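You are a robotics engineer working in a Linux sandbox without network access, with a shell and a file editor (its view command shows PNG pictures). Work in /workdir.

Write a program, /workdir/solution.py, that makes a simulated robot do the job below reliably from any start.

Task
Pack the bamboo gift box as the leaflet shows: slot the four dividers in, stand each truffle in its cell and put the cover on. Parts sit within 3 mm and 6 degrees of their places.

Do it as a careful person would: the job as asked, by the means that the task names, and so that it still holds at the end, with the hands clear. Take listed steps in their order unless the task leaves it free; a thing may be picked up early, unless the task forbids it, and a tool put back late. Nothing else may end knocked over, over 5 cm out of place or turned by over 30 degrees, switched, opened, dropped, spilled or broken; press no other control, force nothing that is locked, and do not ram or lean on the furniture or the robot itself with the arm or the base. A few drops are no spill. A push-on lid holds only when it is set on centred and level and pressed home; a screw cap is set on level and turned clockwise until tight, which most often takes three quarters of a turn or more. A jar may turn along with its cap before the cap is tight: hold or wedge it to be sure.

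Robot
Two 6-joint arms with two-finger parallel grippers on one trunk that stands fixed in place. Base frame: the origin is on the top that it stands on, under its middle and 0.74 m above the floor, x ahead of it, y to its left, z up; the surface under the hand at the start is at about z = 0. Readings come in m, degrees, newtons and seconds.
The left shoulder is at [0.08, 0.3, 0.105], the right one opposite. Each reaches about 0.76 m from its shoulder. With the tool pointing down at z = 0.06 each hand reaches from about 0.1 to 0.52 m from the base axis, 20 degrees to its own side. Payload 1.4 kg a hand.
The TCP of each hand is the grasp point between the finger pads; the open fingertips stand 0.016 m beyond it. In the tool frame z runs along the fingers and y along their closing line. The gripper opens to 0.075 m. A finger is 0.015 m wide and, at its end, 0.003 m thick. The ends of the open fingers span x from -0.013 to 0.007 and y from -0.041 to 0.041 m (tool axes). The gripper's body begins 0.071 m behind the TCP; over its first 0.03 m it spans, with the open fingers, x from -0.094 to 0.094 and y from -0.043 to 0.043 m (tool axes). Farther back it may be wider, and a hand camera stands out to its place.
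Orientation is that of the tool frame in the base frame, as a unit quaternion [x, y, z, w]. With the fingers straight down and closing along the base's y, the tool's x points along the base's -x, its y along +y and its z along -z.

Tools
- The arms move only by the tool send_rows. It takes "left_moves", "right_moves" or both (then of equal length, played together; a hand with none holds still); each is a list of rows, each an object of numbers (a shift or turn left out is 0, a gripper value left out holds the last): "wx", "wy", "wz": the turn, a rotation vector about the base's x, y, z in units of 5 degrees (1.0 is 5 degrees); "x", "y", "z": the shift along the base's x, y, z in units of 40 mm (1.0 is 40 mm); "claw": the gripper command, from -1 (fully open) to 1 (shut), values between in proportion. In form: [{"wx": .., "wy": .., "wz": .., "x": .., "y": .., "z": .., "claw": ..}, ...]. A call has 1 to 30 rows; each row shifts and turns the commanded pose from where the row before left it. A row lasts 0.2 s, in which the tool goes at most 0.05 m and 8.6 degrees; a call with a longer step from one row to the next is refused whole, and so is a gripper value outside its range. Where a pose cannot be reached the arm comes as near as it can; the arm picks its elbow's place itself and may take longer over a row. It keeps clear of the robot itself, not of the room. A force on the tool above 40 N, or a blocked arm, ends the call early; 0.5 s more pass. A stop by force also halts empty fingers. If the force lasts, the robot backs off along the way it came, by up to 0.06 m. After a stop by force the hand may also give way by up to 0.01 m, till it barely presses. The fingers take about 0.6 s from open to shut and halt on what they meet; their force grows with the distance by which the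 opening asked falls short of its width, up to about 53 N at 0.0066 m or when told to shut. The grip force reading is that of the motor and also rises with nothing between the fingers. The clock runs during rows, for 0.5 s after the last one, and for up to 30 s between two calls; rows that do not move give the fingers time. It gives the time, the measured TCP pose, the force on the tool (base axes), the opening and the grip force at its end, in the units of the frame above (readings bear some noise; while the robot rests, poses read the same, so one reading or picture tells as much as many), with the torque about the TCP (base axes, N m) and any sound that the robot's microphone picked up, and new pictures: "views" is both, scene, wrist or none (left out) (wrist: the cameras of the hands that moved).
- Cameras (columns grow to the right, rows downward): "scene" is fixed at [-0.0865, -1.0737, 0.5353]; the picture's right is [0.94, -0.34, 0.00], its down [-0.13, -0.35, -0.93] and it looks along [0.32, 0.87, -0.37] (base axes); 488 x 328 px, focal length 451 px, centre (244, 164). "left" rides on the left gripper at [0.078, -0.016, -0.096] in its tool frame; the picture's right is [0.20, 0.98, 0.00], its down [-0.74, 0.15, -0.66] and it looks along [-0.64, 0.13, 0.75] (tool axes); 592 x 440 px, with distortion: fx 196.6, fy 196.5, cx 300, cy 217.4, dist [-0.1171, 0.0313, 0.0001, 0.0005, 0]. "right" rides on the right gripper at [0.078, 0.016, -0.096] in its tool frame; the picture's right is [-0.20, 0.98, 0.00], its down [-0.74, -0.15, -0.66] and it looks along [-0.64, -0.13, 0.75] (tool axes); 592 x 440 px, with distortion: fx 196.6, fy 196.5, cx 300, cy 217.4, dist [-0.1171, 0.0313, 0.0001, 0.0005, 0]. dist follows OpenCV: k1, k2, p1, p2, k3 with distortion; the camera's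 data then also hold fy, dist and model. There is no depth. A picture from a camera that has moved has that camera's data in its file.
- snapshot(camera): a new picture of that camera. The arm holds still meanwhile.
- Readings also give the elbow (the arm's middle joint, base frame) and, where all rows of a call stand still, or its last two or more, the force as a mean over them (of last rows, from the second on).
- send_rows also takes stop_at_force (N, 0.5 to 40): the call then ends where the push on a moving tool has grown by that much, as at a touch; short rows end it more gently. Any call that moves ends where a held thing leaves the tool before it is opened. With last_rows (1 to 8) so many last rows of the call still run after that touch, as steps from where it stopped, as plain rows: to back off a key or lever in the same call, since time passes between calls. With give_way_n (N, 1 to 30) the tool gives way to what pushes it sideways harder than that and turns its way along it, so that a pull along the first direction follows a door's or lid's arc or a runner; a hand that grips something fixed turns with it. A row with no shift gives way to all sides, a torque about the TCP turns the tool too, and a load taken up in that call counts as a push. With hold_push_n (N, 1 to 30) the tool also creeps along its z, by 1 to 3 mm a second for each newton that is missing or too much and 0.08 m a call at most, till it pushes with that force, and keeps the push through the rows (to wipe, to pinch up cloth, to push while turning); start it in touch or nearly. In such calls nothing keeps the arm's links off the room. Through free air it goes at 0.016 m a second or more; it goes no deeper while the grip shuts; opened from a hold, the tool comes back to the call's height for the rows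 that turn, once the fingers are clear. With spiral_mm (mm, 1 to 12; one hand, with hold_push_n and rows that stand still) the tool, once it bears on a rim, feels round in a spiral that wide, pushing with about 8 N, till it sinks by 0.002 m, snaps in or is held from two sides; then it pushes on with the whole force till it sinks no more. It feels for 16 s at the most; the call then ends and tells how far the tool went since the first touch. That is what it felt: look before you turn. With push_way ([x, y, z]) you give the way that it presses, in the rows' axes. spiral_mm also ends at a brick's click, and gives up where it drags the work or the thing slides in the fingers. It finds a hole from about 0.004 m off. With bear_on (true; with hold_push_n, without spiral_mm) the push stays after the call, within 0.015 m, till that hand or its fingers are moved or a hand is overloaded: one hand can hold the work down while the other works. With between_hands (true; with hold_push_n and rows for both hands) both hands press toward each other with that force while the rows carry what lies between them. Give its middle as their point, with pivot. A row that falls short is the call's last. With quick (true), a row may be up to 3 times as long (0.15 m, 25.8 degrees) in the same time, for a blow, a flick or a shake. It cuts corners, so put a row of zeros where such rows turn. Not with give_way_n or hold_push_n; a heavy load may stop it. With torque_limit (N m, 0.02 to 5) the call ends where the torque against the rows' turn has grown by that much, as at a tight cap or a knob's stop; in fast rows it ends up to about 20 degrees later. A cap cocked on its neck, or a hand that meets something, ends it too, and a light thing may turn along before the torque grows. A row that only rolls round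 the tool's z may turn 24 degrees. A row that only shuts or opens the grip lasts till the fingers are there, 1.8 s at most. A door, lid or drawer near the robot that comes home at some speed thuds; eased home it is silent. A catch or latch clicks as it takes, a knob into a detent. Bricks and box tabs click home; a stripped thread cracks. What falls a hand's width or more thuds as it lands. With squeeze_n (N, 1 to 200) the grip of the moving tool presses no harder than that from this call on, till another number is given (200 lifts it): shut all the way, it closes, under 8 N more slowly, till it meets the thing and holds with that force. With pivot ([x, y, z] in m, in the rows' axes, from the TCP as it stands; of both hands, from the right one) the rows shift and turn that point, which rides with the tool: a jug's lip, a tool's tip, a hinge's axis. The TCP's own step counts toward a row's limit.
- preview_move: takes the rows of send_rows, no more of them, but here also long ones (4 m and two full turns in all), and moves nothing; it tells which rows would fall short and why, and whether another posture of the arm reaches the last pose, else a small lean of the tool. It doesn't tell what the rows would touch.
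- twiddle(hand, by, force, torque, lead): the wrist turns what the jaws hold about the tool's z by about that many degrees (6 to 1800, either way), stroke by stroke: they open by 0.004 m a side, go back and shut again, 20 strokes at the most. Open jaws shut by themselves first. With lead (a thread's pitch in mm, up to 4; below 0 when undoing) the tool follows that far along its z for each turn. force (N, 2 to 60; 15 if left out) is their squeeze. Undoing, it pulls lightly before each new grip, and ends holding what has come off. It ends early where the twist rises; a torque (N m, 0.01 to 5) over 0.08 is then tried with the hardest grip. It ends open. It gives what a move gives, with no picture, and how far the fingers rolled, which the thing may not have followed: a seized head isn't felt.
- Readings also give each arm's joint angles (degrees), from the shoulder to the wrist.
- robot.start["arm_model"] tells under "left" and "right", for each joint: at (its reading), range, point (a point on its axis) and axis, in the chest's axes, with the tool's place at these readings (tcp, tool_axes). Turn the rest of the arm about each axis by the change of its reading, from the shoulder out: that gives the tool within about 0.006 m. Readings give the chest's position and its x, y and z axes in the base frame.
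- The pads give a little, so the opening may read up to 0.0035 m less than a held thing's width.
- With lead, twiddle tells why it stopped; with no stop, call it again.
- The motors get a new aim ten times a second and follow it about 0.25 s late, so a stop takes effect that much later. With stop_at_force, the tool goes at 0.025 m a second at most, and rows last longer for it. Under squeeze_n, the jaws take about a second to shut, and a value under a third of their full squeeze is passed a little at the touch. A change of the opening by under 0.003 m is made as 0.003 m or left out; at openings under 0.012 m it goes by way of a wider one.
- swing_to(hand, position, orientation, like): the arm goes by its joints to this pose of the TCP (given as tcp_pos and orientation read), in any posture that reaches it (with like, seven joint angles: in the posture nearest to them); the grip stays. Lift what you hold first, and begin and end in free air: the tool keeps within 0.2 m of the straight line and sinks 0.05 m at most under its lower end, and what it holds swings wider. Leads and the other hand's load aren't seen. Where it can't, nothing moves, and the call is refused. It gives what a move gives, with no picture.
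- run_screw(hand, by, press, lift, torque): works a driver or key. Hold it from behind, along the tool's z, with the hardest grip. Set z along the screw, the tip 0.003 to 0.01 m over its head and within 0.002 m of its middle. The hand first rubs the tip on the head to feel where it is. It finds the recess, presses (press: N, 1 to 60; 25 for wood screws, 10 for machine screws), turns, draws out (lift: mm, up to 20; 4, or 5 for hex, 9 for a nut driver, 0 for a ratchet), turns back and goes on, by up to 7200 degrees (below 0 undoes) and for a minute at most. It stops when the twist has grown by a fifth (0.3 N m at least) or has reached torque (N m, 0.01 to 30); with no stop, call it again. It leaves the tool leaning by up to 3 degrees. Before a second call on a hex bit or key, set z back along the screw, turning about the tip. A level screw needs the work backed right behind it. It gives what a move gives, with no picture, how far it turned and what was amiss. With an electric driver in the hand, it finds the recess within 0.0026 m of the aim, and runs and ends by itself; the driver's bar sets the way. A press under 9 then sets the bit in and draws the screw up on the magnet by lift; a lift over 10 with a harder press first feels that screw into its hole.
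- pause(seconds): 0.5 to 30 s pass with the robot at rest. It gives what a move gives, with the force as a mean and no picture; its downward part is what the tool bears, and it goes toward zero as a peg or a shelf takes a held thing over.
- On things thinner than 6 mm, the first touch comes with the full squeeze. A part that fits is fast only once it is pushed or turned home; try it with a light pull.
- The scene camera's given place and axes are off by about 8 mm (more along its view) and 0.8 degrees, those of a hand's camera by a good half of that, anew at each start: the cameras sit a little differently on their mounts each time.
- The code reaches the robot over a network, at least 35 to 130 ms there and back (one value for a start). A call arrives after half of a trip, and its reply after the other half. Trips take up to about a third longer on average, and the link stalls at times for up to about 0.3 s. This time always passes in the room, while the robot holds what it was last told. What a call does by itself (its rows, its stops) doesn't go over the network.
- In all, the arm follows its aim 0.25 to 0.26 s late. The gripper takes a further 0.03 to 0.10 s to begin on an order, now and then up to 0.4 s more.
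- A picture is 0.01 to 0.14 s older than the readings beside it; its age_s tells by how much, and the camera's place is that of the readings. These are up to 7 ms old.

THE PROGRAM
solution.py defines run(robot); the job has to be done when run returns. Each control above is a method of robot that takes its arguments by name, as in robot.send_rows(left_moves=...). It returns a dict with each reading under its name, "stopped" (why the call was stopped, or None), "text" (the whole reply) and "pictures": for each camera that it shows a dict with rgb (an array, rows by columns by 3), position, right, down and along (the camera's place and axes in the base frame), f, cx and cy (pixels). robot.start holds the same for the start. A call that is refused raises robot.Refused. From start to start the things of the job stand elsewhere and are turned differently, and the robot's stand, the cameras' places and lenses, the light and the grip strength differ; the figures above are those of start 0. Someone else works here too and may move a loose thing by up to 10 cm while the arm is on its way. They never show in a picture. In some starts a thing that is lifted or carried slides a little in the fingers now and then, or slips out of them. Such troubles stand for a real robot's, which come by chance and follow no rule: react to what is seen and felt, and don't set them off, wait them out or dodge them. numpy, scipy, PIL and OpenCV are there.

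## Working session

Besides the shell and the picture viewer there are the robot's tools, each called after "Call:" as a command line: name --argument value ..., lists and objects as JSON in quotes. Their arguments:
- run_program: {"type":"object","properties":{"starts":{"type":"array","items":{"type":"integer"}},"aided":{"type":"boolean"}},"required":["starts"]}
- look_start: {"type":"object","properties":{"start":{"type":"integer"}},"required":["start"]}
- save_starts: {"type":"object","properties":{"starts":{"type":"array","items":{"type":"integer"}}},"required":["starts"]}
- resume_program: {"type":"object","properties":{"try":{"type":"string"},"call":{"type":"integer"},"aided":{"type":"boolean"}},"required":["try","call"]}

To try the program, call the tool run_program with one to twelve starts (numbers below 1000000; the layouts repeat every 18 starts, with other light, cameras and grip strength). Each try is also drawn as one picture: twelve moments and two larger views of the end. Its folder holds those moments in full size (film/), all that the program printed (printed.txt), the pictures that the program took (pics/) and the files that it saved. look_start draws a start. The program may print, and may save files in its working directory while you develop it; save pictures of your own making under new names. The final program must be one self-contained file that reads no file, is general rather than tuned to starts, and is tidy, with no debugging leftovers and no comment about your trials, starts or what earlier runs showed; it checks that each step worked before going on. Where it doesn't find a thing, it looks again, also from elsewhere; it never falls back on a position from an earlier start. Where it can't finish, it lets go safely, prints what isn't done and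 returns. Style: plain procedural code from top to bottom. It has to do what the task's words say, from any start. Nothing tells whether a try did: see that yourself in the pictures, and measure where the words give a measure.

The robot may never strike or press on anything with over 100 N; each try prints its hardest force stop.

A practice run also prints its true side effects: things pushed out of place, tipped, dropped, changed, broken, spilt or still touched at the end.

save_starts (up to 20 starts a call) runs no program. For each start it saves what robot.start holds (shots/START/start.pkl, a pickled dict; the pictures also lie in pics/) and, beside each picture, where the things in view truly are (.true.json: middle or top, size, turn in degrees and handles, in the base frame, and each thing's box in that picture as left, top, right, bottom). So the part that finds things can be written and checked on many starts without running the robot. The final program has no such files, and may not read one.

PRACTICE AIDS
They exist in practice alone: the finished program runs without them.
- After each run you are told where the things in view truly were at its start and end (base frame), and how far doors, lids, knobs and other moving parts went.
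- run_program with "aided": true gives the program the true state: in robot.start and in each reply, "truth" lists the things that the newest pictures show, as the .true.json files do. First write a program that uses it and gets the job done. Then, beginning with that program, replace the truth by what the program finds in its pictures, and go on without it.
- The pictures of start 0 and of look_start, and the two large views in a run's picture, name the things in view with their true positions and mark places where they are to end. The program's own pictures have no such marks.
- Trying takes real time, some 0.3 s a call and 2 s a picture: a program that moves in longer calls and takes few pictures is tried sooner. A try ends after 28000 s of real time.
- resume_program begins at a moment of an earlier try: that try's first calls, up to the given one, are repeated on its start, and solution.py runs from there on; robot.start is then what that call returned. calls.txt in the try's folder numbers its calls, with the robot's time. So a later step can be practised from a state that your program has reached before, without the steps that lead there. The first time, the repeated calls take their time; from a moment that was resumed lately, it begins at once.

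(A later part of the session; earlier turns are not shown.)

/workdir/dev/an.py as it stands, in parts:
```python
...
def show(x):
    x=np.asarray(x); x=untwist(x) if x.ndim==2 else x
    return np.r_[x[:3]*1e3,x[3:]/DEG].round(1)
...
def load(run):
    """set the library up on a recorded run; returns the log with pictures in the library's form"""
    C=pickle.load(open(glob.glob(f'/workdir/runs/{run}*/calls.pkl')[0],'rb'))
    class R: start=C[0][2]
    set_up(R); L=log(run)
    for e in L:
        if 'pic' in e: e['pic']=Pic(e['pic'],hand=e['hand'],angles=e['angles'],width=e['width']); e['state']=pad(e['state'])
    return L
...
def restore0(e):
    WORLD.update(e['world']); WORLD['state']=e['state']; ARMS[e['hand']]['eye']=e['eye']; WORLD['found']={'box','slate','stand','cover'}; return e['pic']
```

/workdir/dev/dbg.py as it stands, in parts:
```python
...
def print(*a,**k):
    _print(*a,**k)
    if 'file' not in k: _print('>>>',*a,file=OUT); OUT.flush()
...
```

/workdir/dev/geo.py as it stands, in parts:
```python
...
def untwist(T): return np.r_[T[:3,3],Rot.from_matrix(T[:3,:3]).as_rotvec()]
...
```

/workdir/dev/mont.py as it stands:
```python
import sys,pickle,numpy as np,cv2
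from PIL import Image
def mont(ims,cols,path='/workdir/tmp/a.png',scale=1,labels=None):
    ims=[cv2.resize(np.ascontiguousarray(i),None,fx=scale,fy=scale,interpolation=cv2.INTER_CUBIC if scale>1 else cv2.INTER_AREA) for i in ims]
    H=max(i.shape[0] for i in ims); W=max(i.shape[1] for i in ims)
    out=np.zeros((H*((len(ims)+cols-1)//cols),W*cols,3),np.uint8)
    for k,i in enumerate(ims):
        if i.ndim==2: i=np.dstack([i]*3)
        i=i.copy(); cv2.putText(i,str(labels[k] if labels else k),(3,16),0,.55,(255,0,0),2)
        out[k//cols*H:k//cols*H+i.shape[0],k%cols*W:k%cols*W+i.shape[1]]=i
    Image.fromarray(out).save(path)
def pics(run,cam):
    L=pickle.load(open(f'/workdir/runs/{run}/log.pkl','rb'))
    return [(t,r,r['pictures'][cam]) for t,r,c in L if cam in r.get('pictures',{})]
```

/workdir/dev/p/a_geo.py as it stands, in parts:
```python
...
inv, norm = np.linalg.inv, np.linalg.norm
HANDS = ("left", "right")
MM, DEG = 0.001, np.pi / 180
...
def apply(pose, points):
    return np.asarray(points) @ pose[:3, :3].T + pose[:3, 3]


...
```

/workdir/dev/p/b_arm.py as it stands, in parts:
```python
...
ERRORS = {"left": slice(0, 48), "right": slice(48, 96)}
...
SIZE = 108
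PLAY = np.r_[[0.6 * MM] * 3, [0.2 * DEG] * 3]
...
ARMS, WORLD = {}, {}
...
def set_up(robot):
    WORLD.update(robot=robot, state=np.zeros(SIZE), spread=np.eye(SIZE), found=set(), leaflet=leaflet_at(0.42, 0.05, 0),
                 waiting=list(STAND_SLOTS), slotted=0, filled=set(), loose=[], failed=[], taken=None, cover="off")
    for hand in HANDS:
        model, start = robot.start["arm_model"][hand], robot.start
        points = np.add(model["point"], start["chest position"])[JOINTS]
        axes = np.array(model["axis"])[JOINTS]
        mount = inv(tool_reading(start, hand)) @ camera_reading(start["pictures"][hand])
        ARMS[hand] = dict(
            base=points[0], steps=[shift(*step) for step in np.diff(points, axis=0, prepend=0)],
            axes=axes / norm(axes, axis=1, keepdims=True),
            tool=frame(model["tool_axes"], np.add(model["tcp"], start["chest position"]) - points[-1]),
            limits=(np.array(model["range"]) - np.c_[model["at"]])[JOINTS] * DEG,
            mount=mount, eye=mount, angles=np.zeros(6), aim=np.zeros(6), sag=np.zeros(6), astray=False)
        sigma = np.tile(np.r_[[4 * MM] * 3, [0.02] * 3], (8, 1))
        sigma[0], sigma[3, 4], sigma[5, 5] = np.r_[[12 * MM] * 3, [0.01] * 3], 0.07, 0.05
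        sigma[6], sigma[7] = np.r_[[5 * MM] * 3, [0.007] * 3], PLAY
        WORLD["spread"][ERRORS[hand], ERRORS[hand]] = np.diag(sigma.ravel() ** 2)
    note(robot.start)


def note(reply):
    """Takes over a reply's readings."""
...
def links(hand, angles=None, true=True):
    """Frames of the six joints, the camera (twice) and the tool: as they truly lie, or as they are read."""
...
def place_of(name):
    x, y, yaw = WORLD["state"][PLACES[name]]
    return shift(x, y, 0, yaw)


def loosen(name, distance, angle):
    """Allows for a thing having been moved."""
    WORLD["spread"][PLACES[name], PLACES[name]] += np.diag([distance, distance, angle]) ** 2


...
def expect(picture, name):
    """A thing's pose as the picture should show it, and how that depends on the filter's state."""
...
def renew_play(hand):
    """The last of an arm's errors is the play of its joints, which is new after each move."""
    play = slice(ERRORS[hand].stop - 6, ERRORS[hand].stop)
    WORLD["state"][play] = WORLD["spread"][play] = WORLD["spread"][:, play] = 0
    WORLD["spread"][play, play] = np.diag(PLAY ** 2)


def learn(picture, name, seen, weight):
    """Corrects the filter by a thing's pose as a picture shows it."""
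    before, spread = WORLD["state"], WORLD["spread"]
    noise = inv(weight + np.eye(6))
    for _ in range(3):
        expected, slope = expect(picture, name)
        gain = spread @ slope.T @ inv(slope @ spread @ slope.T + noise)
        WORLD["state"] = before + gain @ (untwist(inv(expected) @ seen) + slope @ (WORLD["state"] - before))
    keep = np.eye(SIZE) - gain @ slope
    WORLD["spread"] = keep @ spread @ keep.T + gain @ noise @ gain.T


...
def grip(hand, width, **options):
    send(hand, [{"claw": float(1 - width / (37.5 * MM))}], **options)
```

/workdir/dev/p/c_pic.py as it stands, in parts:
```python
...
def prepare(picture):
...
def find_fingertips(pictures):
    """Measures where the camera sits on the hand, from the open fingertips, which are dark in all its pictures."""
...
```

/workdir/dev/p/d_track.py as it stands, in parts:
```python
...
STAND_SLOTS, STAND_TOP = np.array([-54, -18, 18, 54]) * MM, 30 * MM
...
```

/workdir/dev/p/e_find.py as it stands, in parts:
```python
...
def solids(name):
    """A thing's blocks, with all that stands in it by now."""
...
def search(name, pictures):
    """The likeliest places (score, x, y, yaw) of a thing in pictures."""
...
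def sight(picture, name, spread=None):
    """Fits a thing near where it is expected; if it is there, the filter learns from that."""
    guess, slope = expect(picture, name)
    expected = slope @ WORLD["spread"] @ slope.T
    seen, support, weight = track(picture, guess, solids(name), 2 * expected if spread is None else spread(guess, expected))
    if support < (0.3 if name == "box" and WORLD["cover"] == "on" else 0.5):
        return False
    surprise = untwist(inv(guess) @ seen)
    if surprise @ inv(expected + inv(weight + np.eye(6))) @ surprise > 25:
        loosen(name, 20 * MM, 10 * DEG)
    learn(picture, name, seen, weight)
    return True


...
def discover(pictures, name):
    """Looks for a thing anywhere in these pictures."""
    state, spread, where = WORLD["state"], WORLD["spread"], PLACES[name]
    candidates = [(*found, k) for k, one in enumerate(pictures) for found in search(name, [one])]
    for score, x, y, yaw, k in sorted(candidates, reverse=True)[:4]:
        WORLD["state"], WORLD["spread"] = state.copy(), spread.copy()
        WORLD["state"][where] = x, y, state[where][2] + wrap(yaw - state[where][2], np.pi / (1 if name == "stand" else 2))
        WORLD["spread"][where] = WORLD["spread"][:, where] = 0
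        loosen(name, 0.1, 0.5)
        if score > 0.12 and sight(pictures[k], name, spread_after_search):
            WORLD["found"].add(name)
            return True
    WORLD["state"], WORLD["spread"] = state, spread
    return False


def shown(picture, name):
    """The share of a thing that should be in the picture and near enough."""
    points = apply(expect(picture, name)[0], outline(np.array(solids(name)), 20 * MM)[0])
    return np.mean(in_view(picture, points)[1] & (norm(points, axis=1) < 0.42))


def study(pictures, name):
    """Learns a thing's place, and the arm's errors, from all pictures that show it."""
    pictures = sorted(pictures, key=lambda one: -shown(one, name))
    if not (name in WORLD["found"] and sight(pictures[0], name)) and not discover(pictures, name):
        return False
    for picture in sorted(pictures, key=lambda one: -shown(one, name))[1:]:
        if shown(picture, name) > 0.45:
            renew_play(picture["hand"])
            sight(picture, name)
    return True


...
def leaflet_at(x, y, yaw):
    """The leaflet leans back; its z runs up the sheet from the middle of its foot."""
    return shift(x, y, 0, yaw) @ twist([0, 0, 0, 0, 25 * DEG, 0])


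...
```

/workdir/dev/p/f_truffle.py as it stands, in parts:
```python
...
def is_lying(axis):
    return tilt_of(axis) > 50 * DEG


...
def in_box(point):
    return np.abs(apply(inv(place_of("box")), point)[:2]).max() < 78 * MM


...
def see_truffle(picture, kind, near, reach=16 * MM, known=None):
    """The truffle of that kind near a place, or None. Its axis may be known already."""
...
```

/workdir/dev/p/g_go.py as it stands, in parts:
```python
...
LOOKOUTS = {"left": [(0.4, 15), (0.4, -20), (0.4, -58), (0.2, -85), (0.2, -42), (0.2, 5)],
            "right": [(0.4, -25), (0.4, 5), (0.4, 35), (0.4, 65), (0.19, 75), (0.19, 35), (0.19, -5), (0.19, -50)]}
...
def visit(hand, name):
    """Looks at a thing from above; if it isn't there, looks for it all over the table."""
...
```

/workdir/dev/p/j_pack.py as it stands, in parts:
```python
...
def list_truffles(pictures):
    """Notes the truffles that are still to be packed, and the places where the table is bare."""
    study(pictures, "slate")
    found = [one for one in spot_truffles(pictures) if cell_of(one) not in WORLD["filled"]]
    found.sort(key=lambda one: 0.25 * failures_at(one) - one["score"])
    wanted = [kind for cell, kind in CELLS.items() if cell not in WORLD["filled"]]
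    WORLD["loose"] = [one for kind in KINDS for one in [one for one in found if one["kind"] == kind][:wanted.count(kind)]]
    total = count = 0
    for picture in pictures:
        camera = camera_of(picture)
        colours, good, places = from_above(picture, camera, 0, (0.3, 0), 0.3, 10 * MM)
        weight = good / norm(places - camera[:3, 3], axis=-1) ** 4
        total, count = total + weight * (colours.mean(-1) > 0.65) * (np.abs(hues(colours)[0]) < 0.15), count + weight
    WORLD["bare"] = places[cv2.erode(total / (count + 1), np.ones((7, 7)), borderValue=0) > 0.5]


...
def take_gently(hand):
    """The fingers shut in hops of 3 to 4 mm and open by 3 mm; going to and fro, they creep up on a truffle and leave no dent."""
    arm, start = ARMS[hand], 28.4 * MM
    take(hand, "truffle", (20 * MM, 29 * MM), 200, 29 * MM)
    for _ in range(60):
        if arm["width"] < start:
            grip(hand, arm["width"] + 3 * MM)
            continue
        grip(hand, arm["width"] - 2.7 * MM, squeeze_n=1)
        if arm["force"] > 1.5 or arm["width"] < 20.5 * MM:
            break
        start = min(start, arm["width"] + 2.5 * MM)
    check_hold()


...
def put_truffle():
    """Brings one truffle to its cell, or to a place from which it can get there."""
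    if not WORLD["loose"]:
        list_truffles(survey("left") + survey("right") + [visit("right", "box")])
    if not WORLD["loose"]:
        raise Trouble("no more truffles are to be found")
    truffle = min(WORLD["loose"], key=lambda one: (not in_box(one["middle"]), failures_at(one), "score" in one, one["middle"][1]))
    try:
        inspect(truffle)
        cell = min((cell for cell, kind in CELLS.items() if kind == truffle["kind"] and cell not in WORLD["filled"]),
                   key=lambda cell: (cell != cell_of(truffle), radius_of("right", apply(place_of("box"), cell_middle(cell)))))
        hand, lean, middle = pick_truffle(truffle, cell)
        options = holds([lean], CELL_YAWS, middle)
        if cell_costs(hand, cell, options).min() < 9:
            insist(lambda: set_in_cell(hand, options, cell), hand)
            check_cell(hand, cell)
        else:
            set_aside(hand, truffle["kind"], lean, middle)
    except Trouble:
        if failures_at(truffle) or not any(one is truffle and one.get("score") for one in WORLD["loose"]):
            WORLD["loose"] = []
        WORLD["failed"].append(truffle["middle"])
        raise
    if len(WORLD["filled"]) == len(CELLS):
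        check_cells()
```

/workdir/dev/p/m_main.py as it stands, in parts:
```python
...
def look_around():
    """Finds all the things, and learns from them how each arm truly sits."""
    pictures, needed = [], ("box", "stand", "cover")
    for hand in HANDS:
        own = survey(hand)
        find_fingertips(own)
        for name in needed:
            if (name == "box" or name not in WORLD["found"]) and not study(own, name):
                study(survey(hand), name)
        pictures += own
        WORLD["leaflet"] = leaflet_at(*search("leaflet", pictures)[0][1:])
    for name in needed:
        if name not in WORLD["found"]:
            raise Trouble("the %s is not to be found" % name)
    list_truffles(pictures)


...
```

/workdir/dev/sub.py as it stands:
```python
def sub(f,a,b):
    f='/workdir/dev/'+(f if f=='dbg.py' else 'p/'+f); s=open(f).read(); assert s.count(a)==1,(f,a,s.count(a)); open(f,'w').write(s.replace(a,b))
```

```bash
cd /workdir; python - <<'E'
import re,glob,numpy as np
for d in sorted(glob.glob('runs/03[89]*')+glob.glob('runs/040*')):
    T=open(d+'/trace.txt').read().split('\n'); seqs=[]; cur=[]
    for l in T:
        m=re.search(r'grip (\w+) (\d+) -> ([\d.]+) force ([\d.]+)',l)
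        if m: cur.append((m[1][0],int(m[2]),float(m[3]),float(m[4])))
        else:
            if len(cur)>1 and cur[0][1]==29: seqs.append(cur)
            cur=[]
    print(d[5:],[len(s) for s in seqs])
    for s in sorted(seqs,key=len)[-2:]: print('    ',s[0][0],' '.join('%.1f'%x[2]+('(%.1f)'%x[3] if x[3]>.5 else '') for x in s[:22]))
E
```

```text
038_start3 [4, 2, 4, 2, 4, 2, 12, 2, 2, 4, 6]
     r 29.3 25.5(1.3) 28.5 25.7(0.9) 28.8 25.0(2.5)
     r 29.3 26.2 29.3 26.2 29.3 26.2 29.3 26.2 29.3 25.3(1.2) 28.3 24.8(2.1)
038_start4 [4, 11, 4, 6, 2, 2, 2, 4, 2, 10, 4]
     l 29.5 25.6(0.8) 28.8 25.9(0.8) 28.8 25.9 29.2 25.9 29.2 25.2(1.7)
     l 28.1 31.3 28.1 31.3 27.4 30.2 26.3 29.2 25.2 28.4 24.8(2.0)
039_start0 [4, 2, 6, 2, 8, 6, 2, 19, 4, 4]
     r 29.2 25.5(1.5) 28.6 25.8(1.1) 28.9 25.8(0.8) 28.9 25.2(1.6)
     l 28.2 30.9 27.2 30.3 27.2 30.3 26.2(0.8) 29.2 26.2(0.8) 29.2 26.5 29.2 25.8(1.4) 28.6 25.8(0.9) 28.9 26.2(0.7) 29.2 25.5(2.3)
039_start1 [6, 21, 2, 8, 6, 4, 9, 2, 6, 2, 4, 4]
     l 28.2 31.3 27.2 30.3 26.2 29.2 25.5(1.0) 28.6 24.8(2.2)
     r 27.9 30.9 27.9 30.9 27.9 30.9 27.9 30.9 27.9 30.9 27.9 30.9 27.9 30.9 27.9 30.9 26.9 29.9 25.8(1.0) 28.9 25.5(2.1)
039_start2 [4, 9, 2, 2, 2, 4, 2, 4, 10, 4, 2, 6]
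     l 28.1 31.0 26.9 30.0 26.0 29.0 25.2(1.1) 28.2 24.6(2.2)
     r 30.7 26.7 29.7 25.9 28.8 25.9 28.8 25.1(1.4) 28.1 24.5(2.8)
039_start5 [4, 2, 2, 4, 10, 9, 10, 2, 9, 2, 6]
     r 28.9 25.9 28.9 25.9 28.9 25.1(1.2) 28.1 25.3(0.8) 28.3 24.8(2.0)
     r 28.7 25.7 28.7 25.9(0.6) 28.8 25.9(0.9) 28.8 25.1(1.4) 28.1 24.6(2.7)
040_start10 [2, 4, 2, 17, 4, 6, 4, 2, 4, 13, 2]
     l 28.1 31.1 27.0 30.0 27.0 30.0 26.3 29.2 25.2(1.1) 28.1 25.5(1.2) 28.5 24.8(2.2)
     l 28.1 31.1 28.1 31.1 28.1 31.1 27.0 30.0 27.0 30.0 26.3 29.2 26.3 29.2 25.5(1.1) 28.5 25.2(2.9)
040_start11 [4, 6, 4, 2, 2, 6, 8, 6, 4, 2, 9]
     l 29.1 26.2(0.6) 29.1 26.2 29.3 25.6(1.3) 28.6 25.8(1.7)
     l 27.8 30.9 26.9 29.9 26.9 29.9 25.9 29.0 25.3(2.1)
040_start6 [6, 8, 2, 2, 6, 11, 6, 2, 2, 4, 8, 6, 19, 11]
     l 28.0 31.1 26.9 30.0 26.0 29.1 26.0 29.1 26.0(0.6) 29.1 25.2(1.7)
     r 28.0 31.1 26.9 30.0 26.9 30.0 26.9 30.0 26.9 30.0 26.0 29.1 26.3 29.1 26.3 29.4 26.3 29.4 25.5(1.7)
040_start7 [4, 2, 4, 2, 2, 16, 16, 2, 6]
     l 29.3 25.4 28.6 25.7 28.6 25.7 28.8 25.7 28.8 25.7 28.8 25.7 28.8 25.0(1.3) 28.1 24.5(3.3)
     l 29.5 25.7 28.6 25.0(1.4) 27.8 25.2(1.4) 28.1 25.2(0.9) 28.3 25.4 28.3 25.4(0.7) 28.6 25.7 28.6 25.0(1.9)
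040_start8 [4, 61, 4, 4, 2, 2, 8, 4, 2, 4, 4, 10]
     l 30.7 26.6 29.8 26.6 29.8 25.7 28.8 25.0(1.4) 28.1 24.5(2.6)
     l 28.3 31.2 28.3 31.2 28.3 31.2 28.3 31.2 28.3 31.2 28.3 31.2 28.3 31.2 28.3 31.2 28.3 31.2 28.3 31.2 28.3 31.2
040_start9 [2, 2, 4, 9, 20, 14, 10, 6, 19, 2, 2, 4, 11, 2, 9, 6, 6, 4, 13, 2]
     l 27.8 30.8 27.8 30.8 27.8 30.8 27.8 30.8 27.8 30.8 26.9 29.9 26.9 29.9 26.0(0.7) 29.0 25.3(1.2) 28.3 24.8(2.2)
     l 30.6 26.5 29.4 25.5 28.5 24.8(1.5) 27.8 25.1(1.3) 28.1 25.3(0.6) 28.3 25.3(0.9) 28.3 25.3(0.7) 28.3 24.8(1.4) 27.8 25.1(0.6) 28.1 24.6(2.4)
```

```bash
cd /workdir; cat > tmp/la.py <<'E'
exec(open('/workdir/dev/an.py').read())
import time,os
verbose=os.environ.get('V')
tr=track
def track(picture,guess,blocks,spread):
    r=tr(picture,guess,blocks,spread); SUP.append((len(blocks),picture['id'],r[1]))
    if verbose: print(f"   track n{len(blocks)} pic{picture.get('id')} sup {r[1]:.2f} innov {show(inv(guess)@r[0])}")
    return r
def list_truffles(pictures):
    if os.environ.get('OLD'): study(pictures,'slate')
for run in sys.argv[1:]:
    L=load(run); SUP=[]
    S=[e for e in L[:30] if e['tag'].startswith('survey')]
    for k,e in enumerate(L): e['pic']['id']=k
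    def survey(hand):
        renew_play(hand); return [prepare(dict(e['pic'],rgb=e['pic']['rgb'])) for e in S if e['hand']==hand][:len(LOOKOUTS[hand])]
    t=time.time()
    try: look_around()
    except Trouble as x: print(x)
    mine=WORLD['state'].copy(); out=[]
    ref=L[-25]['state'].copy()
    for h in HANDS: ref[ERRORS[h].stop-6:ERRORS[h].stop]=0; mine[ERRORS[h].stop-6:ERRORS[h].stop]=0
    for h in HANDS:
        d=[]
        for e in [e for e in L[14:] if e['hand']==h]:
            WORLD['state']=mine; a=links(h,e['angles'])[-1]; WORLD['state']=ref; b=links(h,e['angles'])[-1]
            d.append([abs(a[2,3]-b[2,3])*1e3,norm(a[2,:3]-b[2,:3])/DEG])
        out.append(f"{h} dz,tilt mean {np.mean(d,0)} max {np.max(d,0)}" if d else '')
    print(run,*out,'n',len(SUP),'minsup %.2f'%min(s[2] for s in SUP),sorted(WORLD['found'])[-2],'%.0fs'%(time.time()-t),flush=True)
E
R=$(ls runs | grep -E '^(03[89]|040)'); export OMP_NUM_THREADS=1 OPENBLAS_NUM_THREADS=1; echo $R | OLD=1 xargs -n 6 -P 2 python tmp/la.py
```

```text
040_start10 left dz,tilt mean [0.3 0.2] max [0.5 0.4] right dz,tilt mean [0.3 0.3] max [0.5 0.6] n 15 minsup 0.73 slate 23s
038_start3 left dz,tilt mean [0.8 0.2] max [1.5 0.5] right dz,tilt mean [0.8 0.2] max [1.9 0.7] n 14 minsup 0.80 slate 23s
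040_start11 left dz,tilt mean [0.5 0.4] max [1.6 1.2] right dz,tilt mean [1.2 0.3] max [2.1 0.7] n 17 minsup 0.67 slate 24s
038_start4 left dz,tilt mean [0.3 0.2] max [0.9 0.7] right dz,tilt mean [1.2 0.4] max [2.1 0.8] n 16 minsup 0.74 slate 24s
040_start6 left dz,tilt mean [0.7 0.1] max [2.2 0.2] right dz,tilt mean [0.2 0.3] max [0.7 0.6] n 16 minsup 0.70 slate 25s
039_start0 left dz,tilt mean [1.1 0.2] max [2.3 0.4] right dz,tilt mean [1.1 0.5] max [1.9 1.1] n 16 minsup 0.68 slate 25s
039_start1 left dz,tilt mean [2.  0.6] max [3.7 1. ] right dz,tilt mean [0.8 0.4] max [1.9 1.1] n 15 minsup 0.55 slate 23s
040_start7 left dz,tilt mean [0.4 0.2] max [1.1 0.3] right dz,tilt mean [0.6 0.5] max [1.4 0.9] n 15 minsup 0.70 slate 23s
040_start8 left dz,tilt mean [1.  0.4] max [3.1 0.9] right dz,tilt mean [3.9 1.8] max [6.6 3.2] n 15 minsup 0.54 slate 24s
039_start2 left dz,tilt mean [0.7 0.4] max [2.5 1.3] right dz,tilt mean [0.7 0.2] max [1.5 0.3] n 17 minsup 0.67 slate 24s
040_start9 left dz,tilt mean [1.7 0.5] max [4.1 1.3] right dz,tilt mean [5.5 2.1] max [13.8  3.9] n 16 minsup 0.44 slate 24s
039_start5 left dz,tilt mean [0.4 0.2] max [1.1 0.5] right dz,tilt mean [0.6 0.2] max [1.  0.5] n 13 minsup 0.75 slate 23s
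```

```bash
cd /workdir/dev; cp -r p ../tmp/p_040; python - <<'E'
from sub import sub
sub('b_arm.py','''        sigma = np.tile(np.r_[[4 * MM] * 3, [0.02] * 3], (8, 1))
        sigma[0], sigma[3, 4], sigma[5, 5] = np.r_[[12 * MM] * 3, [0.01] * 3], 0.07, 0.05
        sigma[6], sigma[7] = np.r_[[5 * MM] * 3, [0.007] * 3], PLAY
        WORLD["spread"][ERRORS[hand], ERRORS[hand]] = np.diag(sigma.ravel() ** 2)
    note(robot.start)
''','''        doubt(hand, 1)
    note(robot.start)


def doubt(hand, share):
    """Allows for errors in all the links of an arm, of that share of their usual size."""
    sigma = np.tile(np.r_[[4 * MM] * 3, [0.02] * 3], (8, 1))
    sigma[0], sigma[3, 4], sigma[5, 5] = np.r_[[12 * MM] * 3, [0.01] * 3], 0.07, 0.05
    sigma[6], sigma[7] = np.r_[[5 * MM] * 3, [0.007] * 3], PLAY
    WORLD["spread"][ERRORS[hand], ERRORS[hand]] += np.diag(share * sigma.ravel()) ** 2
''')
sub('b_arm.py','''    WORLD.update(robot=robot, state=np.zeros(SIZE), spread=np.eye(SIZE), found=set(), leaflet=leaflet_at(0.42, 0.05, 0),
                 waiting=list(STAND_SLOTS), slotted=0, filled=set(), loose=[], failed=[], taken=None, cover="off")''',
'''    WORLD.update(robot=robot, state=np.zeros(SIZE), spread=np.zeros((SIZE, SIZE)), found=set(),
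                 leaflet=leaflet_at(0.42, 0.05, 0), waiting=list(STAND_SLOTS), slotted=0, filled=set(), loose=[], failed=[],
                 taken=None, cover="off")''')
sub('b_arm.py','''def learn(picture, name, seen, weight):''','''def is_surprising(picture, name, seen, weight):
    expected, slope = expect(picture, name)
    miss = untwist(inv(expected) @ seen)
    return miss @ inv(slope @ WORLD["spread"] @ slope.T + inv(weight + np.eye(6))) @ miss > 25


def learn(picture, name, seen, weight):''')
sub('e_find.py','''    """Fits a thing near where it is expected; if it is there, the filter learns from that."""
    guess, slope = expect(picture, name)
    expected = slope @ WORLD["spread"] @ slope.T
    seen, support, weight = track(picture, guess, solids(name), 2 * expected if spread is None else spread(guess, expected))
    if support < (0.3 if name == "box" and WORLD["cover"] == "on" else 0.5):
        return False
    surprise = untwist(inv(guess) @ seen)
    if surprise @ inv(expected + inv(weight + np.eye(6))) @ surprise > 25:
        loosen(name, 20 * MM, 10 * DEG)
    learn(picture, name, seen, weight)
''','''    """Fits a thing near where it is expected, or farther off if it fits much better there; the filter learns from that.
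    A surprise is put down to the thing having moved or, where that can't explain it, to the arm."""
    guess, slope = expect(picture, name)
    expected = slope @ WORLD["spread"] @ slope.T
    spread = 2 * expected if spread is None else spread(guess, expected)
    seen, support, weight = track(picture, guess, solids(name), spread)
    if support < (0.85 if name == "slate" else 0.7):
        farther = track(picture, guess, solids(name), spread + np.diag([6 * MM] * 3 + [2 * DEG] * 3) ** 2)
        if farther[1] > max(support + 0.1, 0.6):
            seen, support, weight = farther
    if support < (0.3 if name == "box" and WORLD["cover"] == "on" else 0.5):
        return False
    before = WORLD["spread"].copy()
    if is_surprising(picture, name, seen, weight):
        loosen(name, 20 * MM, 10 * DEG)
    if is_surprising(picture, name, seen, weight):
        WORLD["spread"] = before
        doubt(picture["hand"], 0.5)
    learn(picture, name, seen, weight)
''')
sub('m_main.py','''        find_fingertips(own)
''','''        find_fingertips(own)
        study(own, "slate")
''')
sub('j_pack.py','''    study(pictures, "slate")
    found = [one''','''    found = [one''')
sub('j_pack.py','''        list_truffles(survey("left") + survey("right") + [visit("right", "box")])
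''','''        pictures = survey("left") + survey("right") + [visit("right", "box")]
        study(pictures, "slate")
        list_truffles(pictures)
''')
sub('j_pack.py','''    for _ in range(60):
        if arm["width"] < start:
            grip(hand, arm["width"] + 3 * MM)''','''    for count in range(80):
        if arm["width"] < start:
            grip(hand, arm["width"] + (3 if count % 12 < 10 else 3.4) * MM)''')
E
cd ..; R=$(ls runs | grep -E '^(03[89]|040)'); export OMP_NUM_THREADS=1 OPENBLAS_NUM_THREADS=1; echo $R | xargs -n 6 -P 2 python tmp/la.py
```

```text
040_start10 left dz,tilt mean [0.3 0.2] max [0.6 0.4] right dz,tilt mean [0.3 0.4] max [1.2 0.7] n 16 minsup 0.73 slate 21s
038_start3 left dz,tilt mean [0.8 0.3] max [1.5 0.5] right dz,tilt mean [0.9 0.2] max [2.6 0.8] n 14 minsup 0.81 slate 21s
040_start11 left dz,tilt mean [0.5 0.5] max [1.7 1.2] right dz,tilt mean [1.2 0.4] max [2.6 0.8] n 18 minsup 0.67 slate 20s
038_start4 left dz,tilt mean [0.3 0.3] max [1.  0.7] right dz,tilt mean [0.6 0.5] max [1.7 0.9] n 16 minsup 0.74 slate 21s
040_start6 left dz,tilt mean [0.8 0.1] max [2.3 0.3] right dz,tilt mean [0.5 0.4] max [1.6 0.6] n 17 minsup 0.70 slate 21s
039_start0 left dz,tilt mean [0.9 0.2] max [2.1 0.5] right dz,tilt mean [1.4 0.5] max [2.9 1.2] n 18 minsup 0.62 slate 21s
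040_start7 left dz,tilt mean [0.4 0.2] max [1.6 0.3] right dz,tilt mean [0.5 0.5] max [1.1 1. ] n 15 minsup 0.70 slate 20s
039_start1 left dz,tilt mean [1.8 0.5] max [3.5 1. ] right dz,tilt mean [0.8 0.3] max [1.7 1. ] n 18 minsup 0.55 slate 20s
040_start8 left dz,tilt mean [1.2 0.4] max [3.2 1.3] right dz,tilt mean [1.  0.5] max [2.9 1. ] n 17 minsup 0.70 slate 21s
039_start2 left dz,tilt mean [0.7 0.4] max [2.1 1.3] right dz,tilt mean [0.9 0.1] max [1.5 0.5] n 19 minsup 0.67 slate 21s
040_start9 left dz,tilt mean [1.7 0.4] max [4.4 1.2] right dz,tilt mean [1.6 1. ] max [6.9 1.6] n 17 minsup 0.76 slate 21s
039_start5 left dz,tilt mean [0.4 0.3] max [1.2 0.6] right dz,tilt mean [0.4 0.3] max [0.8 0.5] n 14 minsup 0.74 slate 20s
```

```bash
cd /workdir/dev; python - <<'E'
from sub import sub
sub('e_find.py','''    """Looks for a thing anywhere in these pictures."""''','''    """Looks for a thing anywhere in these pictures; gives the one that shows it, or None."""''')
sub('e_find.py','''            WORLD["found"].add(name)
            return True
    WORLD["state"], WORLD["spread"] = state, spread
    return False''','''            WORLD["found"].add(name)
            return pictures[k]
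    WORLD["state"], WORLD["spread"] = state, spread
    return None''')
sub('e_find.py','''    pictures = sorted(pictures, key=lambda one: -shown(one, name))
    if not (name in WORLD["found"] and sight(pictures[0], name)) and not discover(pictures, name):
        return False
    for picture in sorted(pictures, key=lambda one: -shown(one, name))[1:]:
        if shown(picture, name) > 0.45:
            renew_play(picture["hand"])
            sight(picture, name)
    return True''','''    first = max(pictures, key=lambda one: shown(one, name))
    if not (name in WORLD["found"] and sight(first, name)):
        first = discover(pictures, name)
    for picture in sorted(pictures, key=lambda one: -shown(one, name)):
        if first and picture is not first and shown(picture, name) > 0.35:
            renew_play(picture["hand"])
            sight(picture, name)
    return first is not None''')
E
cd ..; python - <<'E'
import glob,pickle
ok=[]
for d in sorted(glob.glob('/workdir/runs/0[23]*')):
    try: L=pickle.load(open(d+'/log00.pkl','rb'))
    except Exception as x: continue
    if len(L)>=14 and all(e['tag'].startswith('survey') for e in L[:14]) and 'png' in L[0]['pic']: ok.append(d.split('/')[-1])
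print(' '.join(ok))
E
```

```text
030_start1 030_start5 030_start7 038_start3 038_start4 039_start0 039_start1 039_start2 039_start5
```

```bash
cd /workdir; python - <<'E'
import glob,pickle
for d in sorted(glob.glob('/workdir/runs/0*')):
    f=sorted(glob.glob(d+'/log*.pkl'))
    if not f or d[14:17]>'037': continue
    L=pickle.load(open(f[0],'rb'))
    n=sum(e['tag'].startswith('survey') for e in L[:20])
    if n>=10: print(d[14:],n,'png' in L[0]['pic'],end='; ')
E
R=$(ls runs | grep -E '^(030|03[89]|040)'); export OMP_NUM_THREADS=1 OPENBLAS_NUM_THREADS=1; echo; echo $R | xargs -n 8 -P 2 python tmp/la.py 2>&1 | tail -20
```

```text
039_start5 left dz,tilt mean [0.4 0.2] max [1.2 0.4] right dz,tilt mean [0.4 0.3] max [0.9 0.5] n 20 minsup 0.51 slate 20s
030_start1 left dz,tilt mean [1.6 0.3] max [3.5 0.4]  n 21 minsup 0.60 slate 21s
040_start10 left dz,tilt mean [0.4 0.2] max [0.7 0.5] right dz,tilt mean [0.4 0.6] max [1.5 0.8] n 22 minsup 0.62 slate 21s
030_start5 left dz,tilt mean [0.7 0.2] max [0.9 0.3]  n 21 minsup 0.42 slate 21s
030_start7 left dz,tilt mean [6.5 2. ] max [7.4 2.2]  n 18 minsup 0.72 slate 20s
040_start11 left dz,tilt mean [0.8 0.5] max [1.7 1.3] right dz,tilt mean [1.2 0.4] max [2.9 0.8] n 21 minsup 0.67 slate 21s
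040_start6 left dz,tilt mean [0.8 0.1] max [2.3 0.2] right dz,tilt mean [0.5 0.4] max [1.6 0.6] n 19 minsup 0.70 slate 21s
038_start3 left dz,tilt mean [0.9 0.4] max [1.5 0.6] right dz,tilt mean [0.8 0.2] max [2.1 0.7] n 22 minsup 0.64 slate 22s
040_start7 left dz,tilt mean [0.4 0.2] max [1.6 0.3] right dz,tilt mean [0.7 0.5] max [1.5 1. ] n 17 minsup 0.70 slate 20s
038_start4 left dz,tilt mean [0.6 0.3] max [1.3 0.5] right dz,tilt mean [0.7 0.5] max [1.6 0.9] n 17 minsup 0.65 slate 21s
040_start8 left dz,tilt mean [0.8 0.4] max [2.5 1.3] right dz,tilt mean [1.3 0.5] max [2.6 0.8] n 19 minsup 0.71 slate 20s
039_start0 left dz,tilt mean [0.9 0.2] max [2.1 0.5] right dz,tilt mean [1.4 0.5] max [2.9 1.2] n 18 minsup 0.62 slate 22s
040_start9 left dz,tilt mean [0.9 0.3] max [3.2 1.1] right dz,tilt mean [1.7 1. ] max [7.3 1.5] n 17 minsup 0.77 slate 21s
039_start1 left dz,tilt mean [0.8 0.3] max [1.3 0.7] right dz,tilt mean [0.7 0.2] max [1.1 0.6] n 22 minsup 0.60 slate 21s
039_start2 left dz,tilt mean [0.9 0.4] max [2.2 1.2] right dz,tilt mean [0.9 0.1] max [1.4 0.5] n 24 minsup 0.67 slate 21sTraceback (most recent call last):
  File "<stdin>", line 6, in <module>
  File "<stdin>", line 6, in <genexpr>
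TypeError: tuple indices must be integers or slices, not str
```

```bash
cd /workdir; V=1 python tmp/la.py 030_start7 040_start9; grep -c track runs/030_start7/trace.txt; grep track runs/030_start7/trace.txt | tail -1
```

```text
   track n1 pic2 sup 0.90 innov [ 1.2 -2.8 -1.4 -2.8  0.1 -1.3]
   track n13 pic3 sup 0.85 innov [-1.5  0.4  1.3 -0.3 -0.   1.5]
   track n13 pic4 sup 0.88 innov [-2.  -1.6 -1.5  0.3  0.4  0.2]
   track n13 pic5 sup 0.72 innov [ 1.7 -0.9 -1.6  0.5 -0.   0. ]
   track n13 pic1 sup 0.74 innov [-1.1 -1.2  0.6 -0.   0.1 -0.1]
   track n7 pic5 sup 0.86 innov [ 1.4 -0.7  0.7  0.1 -0.1  0.9]
   track n7 pic4 sup 0.85 innov [-0.2  1.3 -0.1  0.1  0.   0.2]
   track n4 pic0 sup 0.97 innov [-0.3 -0.7 -0.1  0.   0.  -1.6]
   track n4 pic1 sup 0.83 innov [-3.  -2.5  0.1  0.1  0.1  0.3]
   track n4 pic4 sup 0.76 innov [-3.2 -0.8 -1.9 -0.2  0.2  0.4]
   track n4 pic5 sup 1.00 innov [-1.4 -0.5 -1.2 -0.1  0.2  0.1]
   track n1 pic10 sup 0.88 innov [-11.1   0.2  -0.3   2.8   1.5  -4.4]
   track n1 pic11 sup 0.97 innov [-1.4 -2.8 -2.1 -0.4  0.2 -0.1]
   track n1 pic12 sup 0.93 innov [ 0.5  1.3 -0.8 -0.2  0.1 -0.1]
   track n1 pic9 sup 0.81 innov [ 2.   0.3  0.9  0.  -0.1 -0.2]
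   track n1 pic9 sup 0.81 innov [ 1.8  0.4  0.9  0.2 -0.2 -0.2]
   track n13 pic9 sup 0.87 innov [-1.9 -1.   2.9  0.5  0.6  0.3]
   track n13 pic8 sup 0.82 innov [-0.2 -1.7  0.2  0.1  0.2  0. ]
030_start7 left dz,tilt mean [6.5 2. ] max [7.4 2.2]  n 18 minsup 0.72 slate 20s
   track n1 pic2 sup 0.97 innov [ 2.7 -0.9 -3.5  2.   2.5  2. ]
   track n1 pic1 sup 0.95 innov [ -8.2  -8.1 -17.4   0.8   0.3   0.8]
   track n13 pic5 sup 0.80 innov [-3.   2.8  5.4  0.2  0.1  1.7]
   track n13 pic1 sup 0.90 innov [-4.1  1.3  6.8  0.3 -0.2  0.3]
   track n13 pic4 sup 0.92 innov [ 3.8  1.   0.2  0.3 -0.3 -0.1]
   track n13 pic2 sup 0.86 innov [ 0.8 -2.9  1.8  0.  -0.3 -0. ]
   track n13 pic3 sup 0.77 innov [ 2.2  0.2  2.5 -0.  -0.5  0.1]
   track n7 pic5 sup 0.87 innov [ 0.5  2.   0.3 -0.1  0.1  0.2]
   track n7 pic4 sup 0.92 innov [-0.9  0.5  0.3  0.1  0.1  0.1]
   track n4 pic0 sup 0.94 innov [ 0.1 -0.5  0.5  0.1  0.  -1.3]
   track n1 pic11 sup 1.00 innov [-10.2   9.5  -3.8   0.9   1.5   1.3]
   track n1 pic12 sup 1.00 innov [-1.2 -3.6 -1.6 -0.3 -0.   0.3]
   track n1 pic8 sup 1.00 innov [-2.2  1.4  4.7  0.1  0.   0.1]
   track n1 pic9 sup 1.00 innov [-0.8  1.7 -0.4  0.3  0.1 -0.1]
   track n1 pic10 sup 1.00 innov [ 0.9 -2.   0.3  0.3  0.3  0. ]
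   track n13 pic8 sup 0.84 innov [ 2.  -3.   1.6  0.2 -0.2 -0.2]
   track n13 pic9 sup 0.85 innov [ 0.5 -0.3  1.7  0.2 -0.2 -0.2]
040_start9 left dz,tilt mean [0.9 0.3] max [3.2 1.1] right dz,tilt mean [1.7 1. ] max [7.3 1.5] n 17 minsup 0.77 slate 20s
37
   track n4 pic27 sup 0.84 innov [-0.8 -0.  -1.3 -0.2 -0.5 -0.2]
```

```bash
cd /workdir; python - <<'E'
import re,glob,numpy as np
for d in sorted(glob.glob('runs/03[89]*')+glob.glob('runs/040*')):
    T=open(d+'/trace.txt').read().split('\n'); cur=[]; out=[]
    for l in T:
        m=re.search(r'see_again (\w+) pic(\d+) (None|\[(.*?)\] d\[(.*?)\] tilt (\d+))',l)
        if m: cur.append('N' if m[3]=='None' else '%.0f'%np.linalg.norm(np.array(m[5].split(),float))); last=m
        m=re.search(r'in_cell \(.*\) pic\d+ off ([\d.inf]+)',l)
        if (m or 'set_aside' in l or '>>>' in l) and cur:
            out.append(','.join(cur)+'>'+(m[1] if m else 'A' if 'aside' in l else 'T')); cur=[]
    print(d[9:],' '.join(out))
E
cat > tmp/ib.py <<'E'
exec(open('/workdir/dev/an.py').read())
for run in sys.argv[1:]:
    L=load(run); out=[]
    for k,e in enumerate(L):
        if e['tag'].startswith('locate<see_again'):
            p=restore0(e); t=[x for x in WORLD['loose'] if in_box(x['middle'])][0]; loc=apply(inv(place_of('box')),t['middle'])
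            loosen('box',.7*MM,.3*DEG); sight(p,'box'); m=apply(place_of('box'),loc)
            s=see_truffle(p,t['kind'],m,12*MM,t['axis'])
            out.append(f"{k}{t['kind'][0]}{'L' if is_lying(t['axis']) else ''}:"+('N' if not s else '%.1f/%.1f'%(norm(s['middle']-m)*1e3,s['score'])))
    print(run,*out,flush=True)
E
R=$(ls runs | grep -E '^(03[89]|040)'); export OMP_NUM_THREADS=1 OPENBLAS_NUM_THREADS=1; echo $R | xargs -n 6 -P 2 python tmp/ib.py
```

```text
start3 2,1,1>2.2 1,1,1>A 1,0,0>1.1 1,0,0>0.3 1,N,N,N,N>T 1,0,0>1.2 0,1,1>1.3 0,0,1>0.7 0,1,1>0.4 0,1,1>1.5 1,1,1,1>1.9
start4 1,0,0>2.8 1,0,0>2.0 0,0,0>1.4 1,0,1,0>1.8 1,0,0>0.9 4,1,1>2.2 1,0,1>0.8 1,0,1>0.6 0,1,1>0.6
start0 1,0,1>1.3 2,1,2,0>2.0 3,1,1>1.3 3,1,3,0,0>1.8 1,1,2,3,3>1.4 3,2,2,2>1.8 5,5,1,2,2>2.8 0,0,1>1.8 1,0,0>0.3
start1 2,1,2>3.9 0,1,1>2.4 1,0,0>1.3 1,1,1>2.6 1,0,0>0.6 0,0,1>1.4 1,1,0>0.3 1,0,1>1.0 1,2,0>2.1
start2 4,7,11>inf 1,1,1>1.0 1,0,0>1.3 0,0,1>1.1 1,0,0>0.5 0,1,1>1.2 1,1,0>2.2 1,0,1>1.4 1,0,1>0.5 1,0,0,1>1.1
start5 0,0,0>1.7 1,0,0>1.8 1,0,0>0.4 0,0,0>0.4 2,2,2>4.8 0,0,0>0.7 2,2,0,3>6.3 0,1,0>1.1 2,0,1>1.2
start10 1,0,0>1.3 2,0,1>0.6 1,0,0>2.5 1,0,0>0.8 1,0,0>1.8 0,0,1>0.4 0,0,0>0.5 1,0,2>2.5 1,2,1>0.6
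start11 1,0,1>3.7 3,3,1,3,1>1.6 0,0,0>1.3 1,1,0>1.4 0,1,1>1.3 1,0,0>1.4 0,0,0>1.0 0,1,0>0.1 1,1,1>3.0
start6 0,1,1>2.8 0,0,0>1.1 1,0,0>1.8 1,1,1>2.0 1,0,0>1.7 1,1,1,1>1.1 1,1,2>1.8 2,1,0>2.2 0,1,1>1.0
start7 1,0,0>1.1 1,0,0>1.5 0,0,0>0.9 1,0,0>0.5 0,0,0>1.6 0,0,0>1.7 1,0,0>1.5 1,0,0>1.7 1,0,0>0.5
start8 1,0,1>9.5 2,1,2>1.0 4,1,2,1>1.1 17,3,2,2,2>1.8 5,0,0>1.1 0,0,0>0.6 0,0,0>0.8 2,1,0>0.7 2,1,1>1.2
start9 2,0,1>T 2,0,1>0.3 6,3,1,4,2,1>8.7 N,N>T 5,1,1>4.0 14,2,2>T 4,0,1>1.2 7,9,7,3,1>inf 0,1,1,1>3.3 5,0,0>1.4 1,0,2,0>1.6 10,8,11,13>T 6,0,1>T 9,7,9,8>T 8,6,9,8>T 6,2,2>T
038_start3 74w:0.4/2.0 75w:0.4/2.0 76w:0.6/1.8
040_start10 86w:0.2/2.0 87w:0.2/1.9 88w:0.3/1.7 145d:1.1/1.9 146d:1.3/1.9 147d:1.8/1.7
038_start4 63w:0.1/2.0 64w:0.2/2.0 65w:0.4/1.8 135p:0.4/2.1 136p:0.2/2.1 137p:0.4/1.8
039_start0 143p:0.4/2.1 144p:0.6/2.0 145p:0.6/1.8
040_start11 68d:0.5/1.9 69d:0.5/1.9 70d:0.5/1.7 174d:0.7/2.0 175d:0.7/1.9 176d:0.6/1.8
039_start1 72w:0.2/2.0 73w:0.3/1.9 74w:0.4/1.6 90d:0.3/1.9 91d:0.2/1.8 92d:0.3/1.7 117w:0.1/1.9 118w:0.2/1.9 119w:0.2/1.6
039_start2 66dL:0.9/1.6 67dL:0.4/1.6 68dL:N 142w:0.4/2.0 143w:0.2/2.0 144w:0.4/1.8
040_start6 64w:0.4/2.1 65w:0.4/2.0 66w:0.5/1.8 102w:0.2/2.1 103w:0.2/2.0 104w:0.2/1.7 149d:0.7/2.0 150d:0.6/1.9 151d:0.6/1.8 185d:0.5/2.0 186d:0.9/1.9 187d:0.5/1.9 188d:0.7/1.7 195d:0.0/2.0 196d:0.7/1.9 197d:1.9/1.8
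040_start7
039_start5 99d:1.2/1.9 100d:1.2/1.9 101d:1.8/1.6 131p:0.5/2.1 132p:0.5/2.1 133p:0.5/1.8
040_start8 62d:0.6/1.9 63d:0.8/1.9 64d:2.4/1.7 81d:0.5/1.9 82d:0.6/1.9 83d:1.5/1.2 209w:0.3/2.0 210w:0.2/1.9 211w:0.1/1.6
040_start9 122w:16.2/2.0 123w:7.4/0.8 124w:4.6/0.9 125w:6.4/1.0 126w:8.1/1.0 128w:3.9/1.5 129w:4.4/1.5 130w:N 138w:1.8/1.7 139w:2.0/1.7 140w:N 147w:3.3/1.8 148w:3.5/1.8 149w:4.7/1.4 156w:1.8/1.8 157w:2.2/1.7 158w:3.5/1.4 181d:0.8/2.0 182d:0.6/2.0 183d:0.8/1.8 245wL:0.6/1.5 246wL:0.8/1.5 247wL:2.0/1.2 277d:0.3/2.0 278d:0.5/1.9 279d:2.4/1.6 351w:0.2/2.0 352w:0.4/2.0 353w:0.6/1.6
```

```bash
cd /workdir; grep -E 'see_again|inspect|pick_truffle|release|in_cell' runs/039_start2/trace.txt | head -16 | cut -c1-170; echo; grep -E 'see_again|inspect|pick_truffle|release|in_cell \(|>>>' runs/040_start9/trace.txt | awk '/pic22[0-9] |pic23[0-9] |pic3[0-9][0-9] /' | cut -c1-150 | grep -E 'see_again|inspect' | head -60; python - <<'E'
import pickle
for r in ('039_start2','040_start9'):
  C=pickle.load(open(f'/workdir/runs/{r}/calls.pkl','rb'))
  print([(t['name'][:5],[round(x*1e3) for x in t['centre']]) for t in C[0][2]['truth'] if 'truffle' in t['name']])
E
```

```text
   inspect dark pic55 [ 271.9 -329.9   14. ] d[ 0.5 -3.1 -3. ] tilt 0 s1.94
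t291.3 c217 pick_truffle right x1 to [ 271.9 -328.4   74.5] miss [-2.2  1.8  0.5 -0.  -0.1  0.1] F[0.4, 0.2, 2.3] w41.0/0.0  
   see_again dark pic56 [ 270.1 -333.    14. ] d[-1.7 -3.2  0. ] tilt 0 s1.13
t292.8 c219 pick_truffle right x1 to [ 270.1 -331.5   62.5] miss [ 0.   0.4 -0.5 -0.4 -0.1  0. ] F[-0.2, 1.6, 1.7] w41.0/0.1  
   see_again dark pic57 [ 270.4 -326.    14.2] d[0.2 7.  0.2] tilt 0 s1.04
t294.8 c221 pick_truffle right x1 to [ 270.1 -331.5   27.5] miss [-0.3  1.  -0.2 -0.1 -0.1 -0.2] F[0.0, -0.7, 2.0] w41.0/0.1  
   see_again dark pic58 [ 270.9 -323.7   19. ] d[0.8 9.3 5. ] tilt 0 s1.03
t300.3 c227 pick_truffle right x1 to [ 268.9 -332.8   62.1] miss [-1.   0.4  0.  -0.1 -0.1  0.2] F[-0.8, 0.4, -3.1] w24.8/2.8  
t316.4 c240 set_in_cell right x1 to [226.4 -50.2  32.3] miss [ 1.2 -0.8  1.1  0.1  0.2  0.1] F[0.0, 0.0, 1.0] w24.6/2.6  
   release right (-1, -1) tool-goal [0.7 0.4 1.3] allowed 1.2 xaxis [-1.  0.  0.] true [-4.7  0.2  4. ] tilt 53
   see_in_cell dark pic64 [224.6 -52.3  21. ] d[-2.1 -2.6 -1. ] tilt 81 s1.44
   in_cell (-1, -1) pic64 off inf [-2.8 -1.8 -1. ] true [-1.9 -0.7 -1. ] tilt 84
   inspect dark pic65 [224.9 -51.3  21. ] d[ 0.3  1.1 -0. ] tilt 79 s1.43
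t339.7 c254 pick_truffle left x1 to [230.6 -49.5  73.2] miss [ 1.1  0.8 -0.2  0.1  0.  -0. ] F[-0.9, 1.4, 0.8] w31.0/0.0  
t342.3 c257 pick_truffle left x2 to [231.6 -49.5  61.2] miss [-0.1 -0.  -0.2 -0.1  0.1 -0.1] F[-1.1, 1.8, 0.0] w31.0/0.0  
t344.4 c259 pick_truffle left x1 to [231.5 -49.4  33.2] miss [ 0.6 -0.5  0.1  0.2 -0.1 -0.1] F[-1.2, 0.5, 2.0] w31.0/0.1  

   inspect pink pic221 [162.9 -36.4  14. ] d[ 0.9 -0.5  0. ] tilt 0 s2.10
   see_again pink pic222 [161.  -32.7  14. ] d[-1.9  3.6  0. ] tilt 0 s2.10
   see_again pink pic223 [160.7 -32.7  14. ] d[-0.3  0.   0. ] tilt 0 s2.09
   see_again pink pic224 [160.6 -32.   14. ] d[-0.2  0.7  0. ] tilt 0 s2.05
   inspect white pic230 [499.8 -38.9  14. ] d[-2.7 -7.9  0. ] tilt 0 s1.65
   inspect dark pic230 [491.2  35.9  14. ] d[-2.  -0.5  0. ] tilt 0 s1.83
   see_again white pic231 [496.  -33.2  14. ] d[-3.7  5.7  0. ] tilt 0 s1.21
   see_again white pic232 [504.6 -37.2  14. ] d[ 8.6 -4.   0. ] tilt 0 s1.25
   see_again white pic233 [498.4 -34.1  14. ] d[-6.3  3.1  0. ] tilt 0 s1.29
   see_again white pic234 [500.4 -36.2  14. ] d[ 2.  -2.1  0. ] tilt 0 s1.29
   see_again white pic235 [501.4 -36.5  14. ] d[ 1.  -0.3  0. ] tilt 0 s1.37
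   inspect dark pic300 [ 348.9 -287.    14. ] d[-6.1 -0.5  0. ] tilt 0 s2.09
   see_again dark pic301 [ 347.6 -286.9   14. ] d[-1.3  0.  -0. ] tilt 0 s1.33
   see_again dark pic302 [ 347.8 -286.7   13.9] d[ 0.3  0.2 -0. ] tilt 0 s1.42
   see_again dark pic303 [ 346.4 -286.    13.5] d[-1.4  0.7 -0.5] tilt 0 s1.38
   see_again dark pic304 [ 346.3 -286.1   13.7] d[-0.1 -0.1  0.2] tilt 0 s1.34
   inspect dark pic312 [ 77.5 -50.5  14. ] d[ 1.7 -4.9  0. ] tilt 0 s2.09
   see_again dark pic313 [ 71.3 -43.3  14. ] d[-6.2  7.2  0. ] tilt 0 s1.82
   see_again dark pic314 [ 77.3 -47.4  15.8] d[ 6.1 -4.1  1.8] tilt 0 s1.44
   see_again dark pic315 [ 68.2 -41.5  14. ] d[-9.2  5.9 -1.8] tilt 0 s1.44
   see_again dark pic316 [ 78.6 -48.3  16.5] d[10.4 -6.8  2.5] tilt 0 s1.47
   inspect white pic332 [190.9  55.6  13. ] d[ 1.2  1.  -0. ] tilt 77 s1.22
   see_again white pic333 [190.7  50.   12.9] d[-0.2 -5.7 -0. ] tilt 77 s1.31
   see_again white pic334 [190.4  50.2  12.9] d[-0.3  0.2 -0. ] tilt 77 s1.25
   see_again white pic335 [189.9  50.4  12.6] d[-0.6  0.2 -0.3] tilt 77 s1.17
   inspect white pic350 [340.8 169.7  22. ] d[-7.9  6.   1.1] tilt 0 s2.08
   inspect dark pic359 [ 77.7 -49.9  14. ] d[ 1.3 -2.9  0. ] tilt 0 s2.10
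   see_again dark pic360 [ 69.9 -44.7  14. ] d[-7.8  5.1 -0. ] tilt 0 s1.94
   see_again dark pic361 [ 75.9 -48.3  14.4] d[ 6.  -3.6  0.4] tilt 0 s1.46
   see_again dark pic362 [ 68.3 -44.2  14. ] d[-7.5  4.1 -0.4] tilt 0 s1.54
   see_again dark pic363 [ 75.  -48.8  14.6] d[ 6.7 -4.6  0.6] tilt 0 s1.45
   inspect dark pic379 [ 77.6 -50.   14. ] d[ 0.9 -2.4  0. ] tilt 0 s2.10
   see_again dark pic380 [ 71.1 -46.3  14. ] d[-6.6  3.7 -0. ] tilt 0 s1.91
   see_again dark pic381 [ 76.6 -48.9  14.6] d[ 5.6 -2.7  0.6] tilt 0 s1.49
   see_again dark pic382 [ 68.5 -44.   14. ] d[-8.1  4.9 -0.6] tilt 0 s1.48
   see_again dark pic383 [ 74.9 -48.5  14.4] d[ 6.4 -4.5  0.4] tilt 0 s1.48
   inspect dark pic399 [ 77.3 -49.9  14. ] d[ 1.6 -1.8  0. ] tilt 0 s2.09
[('dark ', [142, -233, 14]), ('dark ', [334, -264, 20]), ('dark ', [262, -326, 17]), ('dark ', [142, -293, 14]), ('white', [415, -195, 20]), ('white', [488, -220, 14]), ('white', [203, -269, 14]), ('white', [445, 70, 14]), ('pink ', [440, 21, 14])]
[]
```

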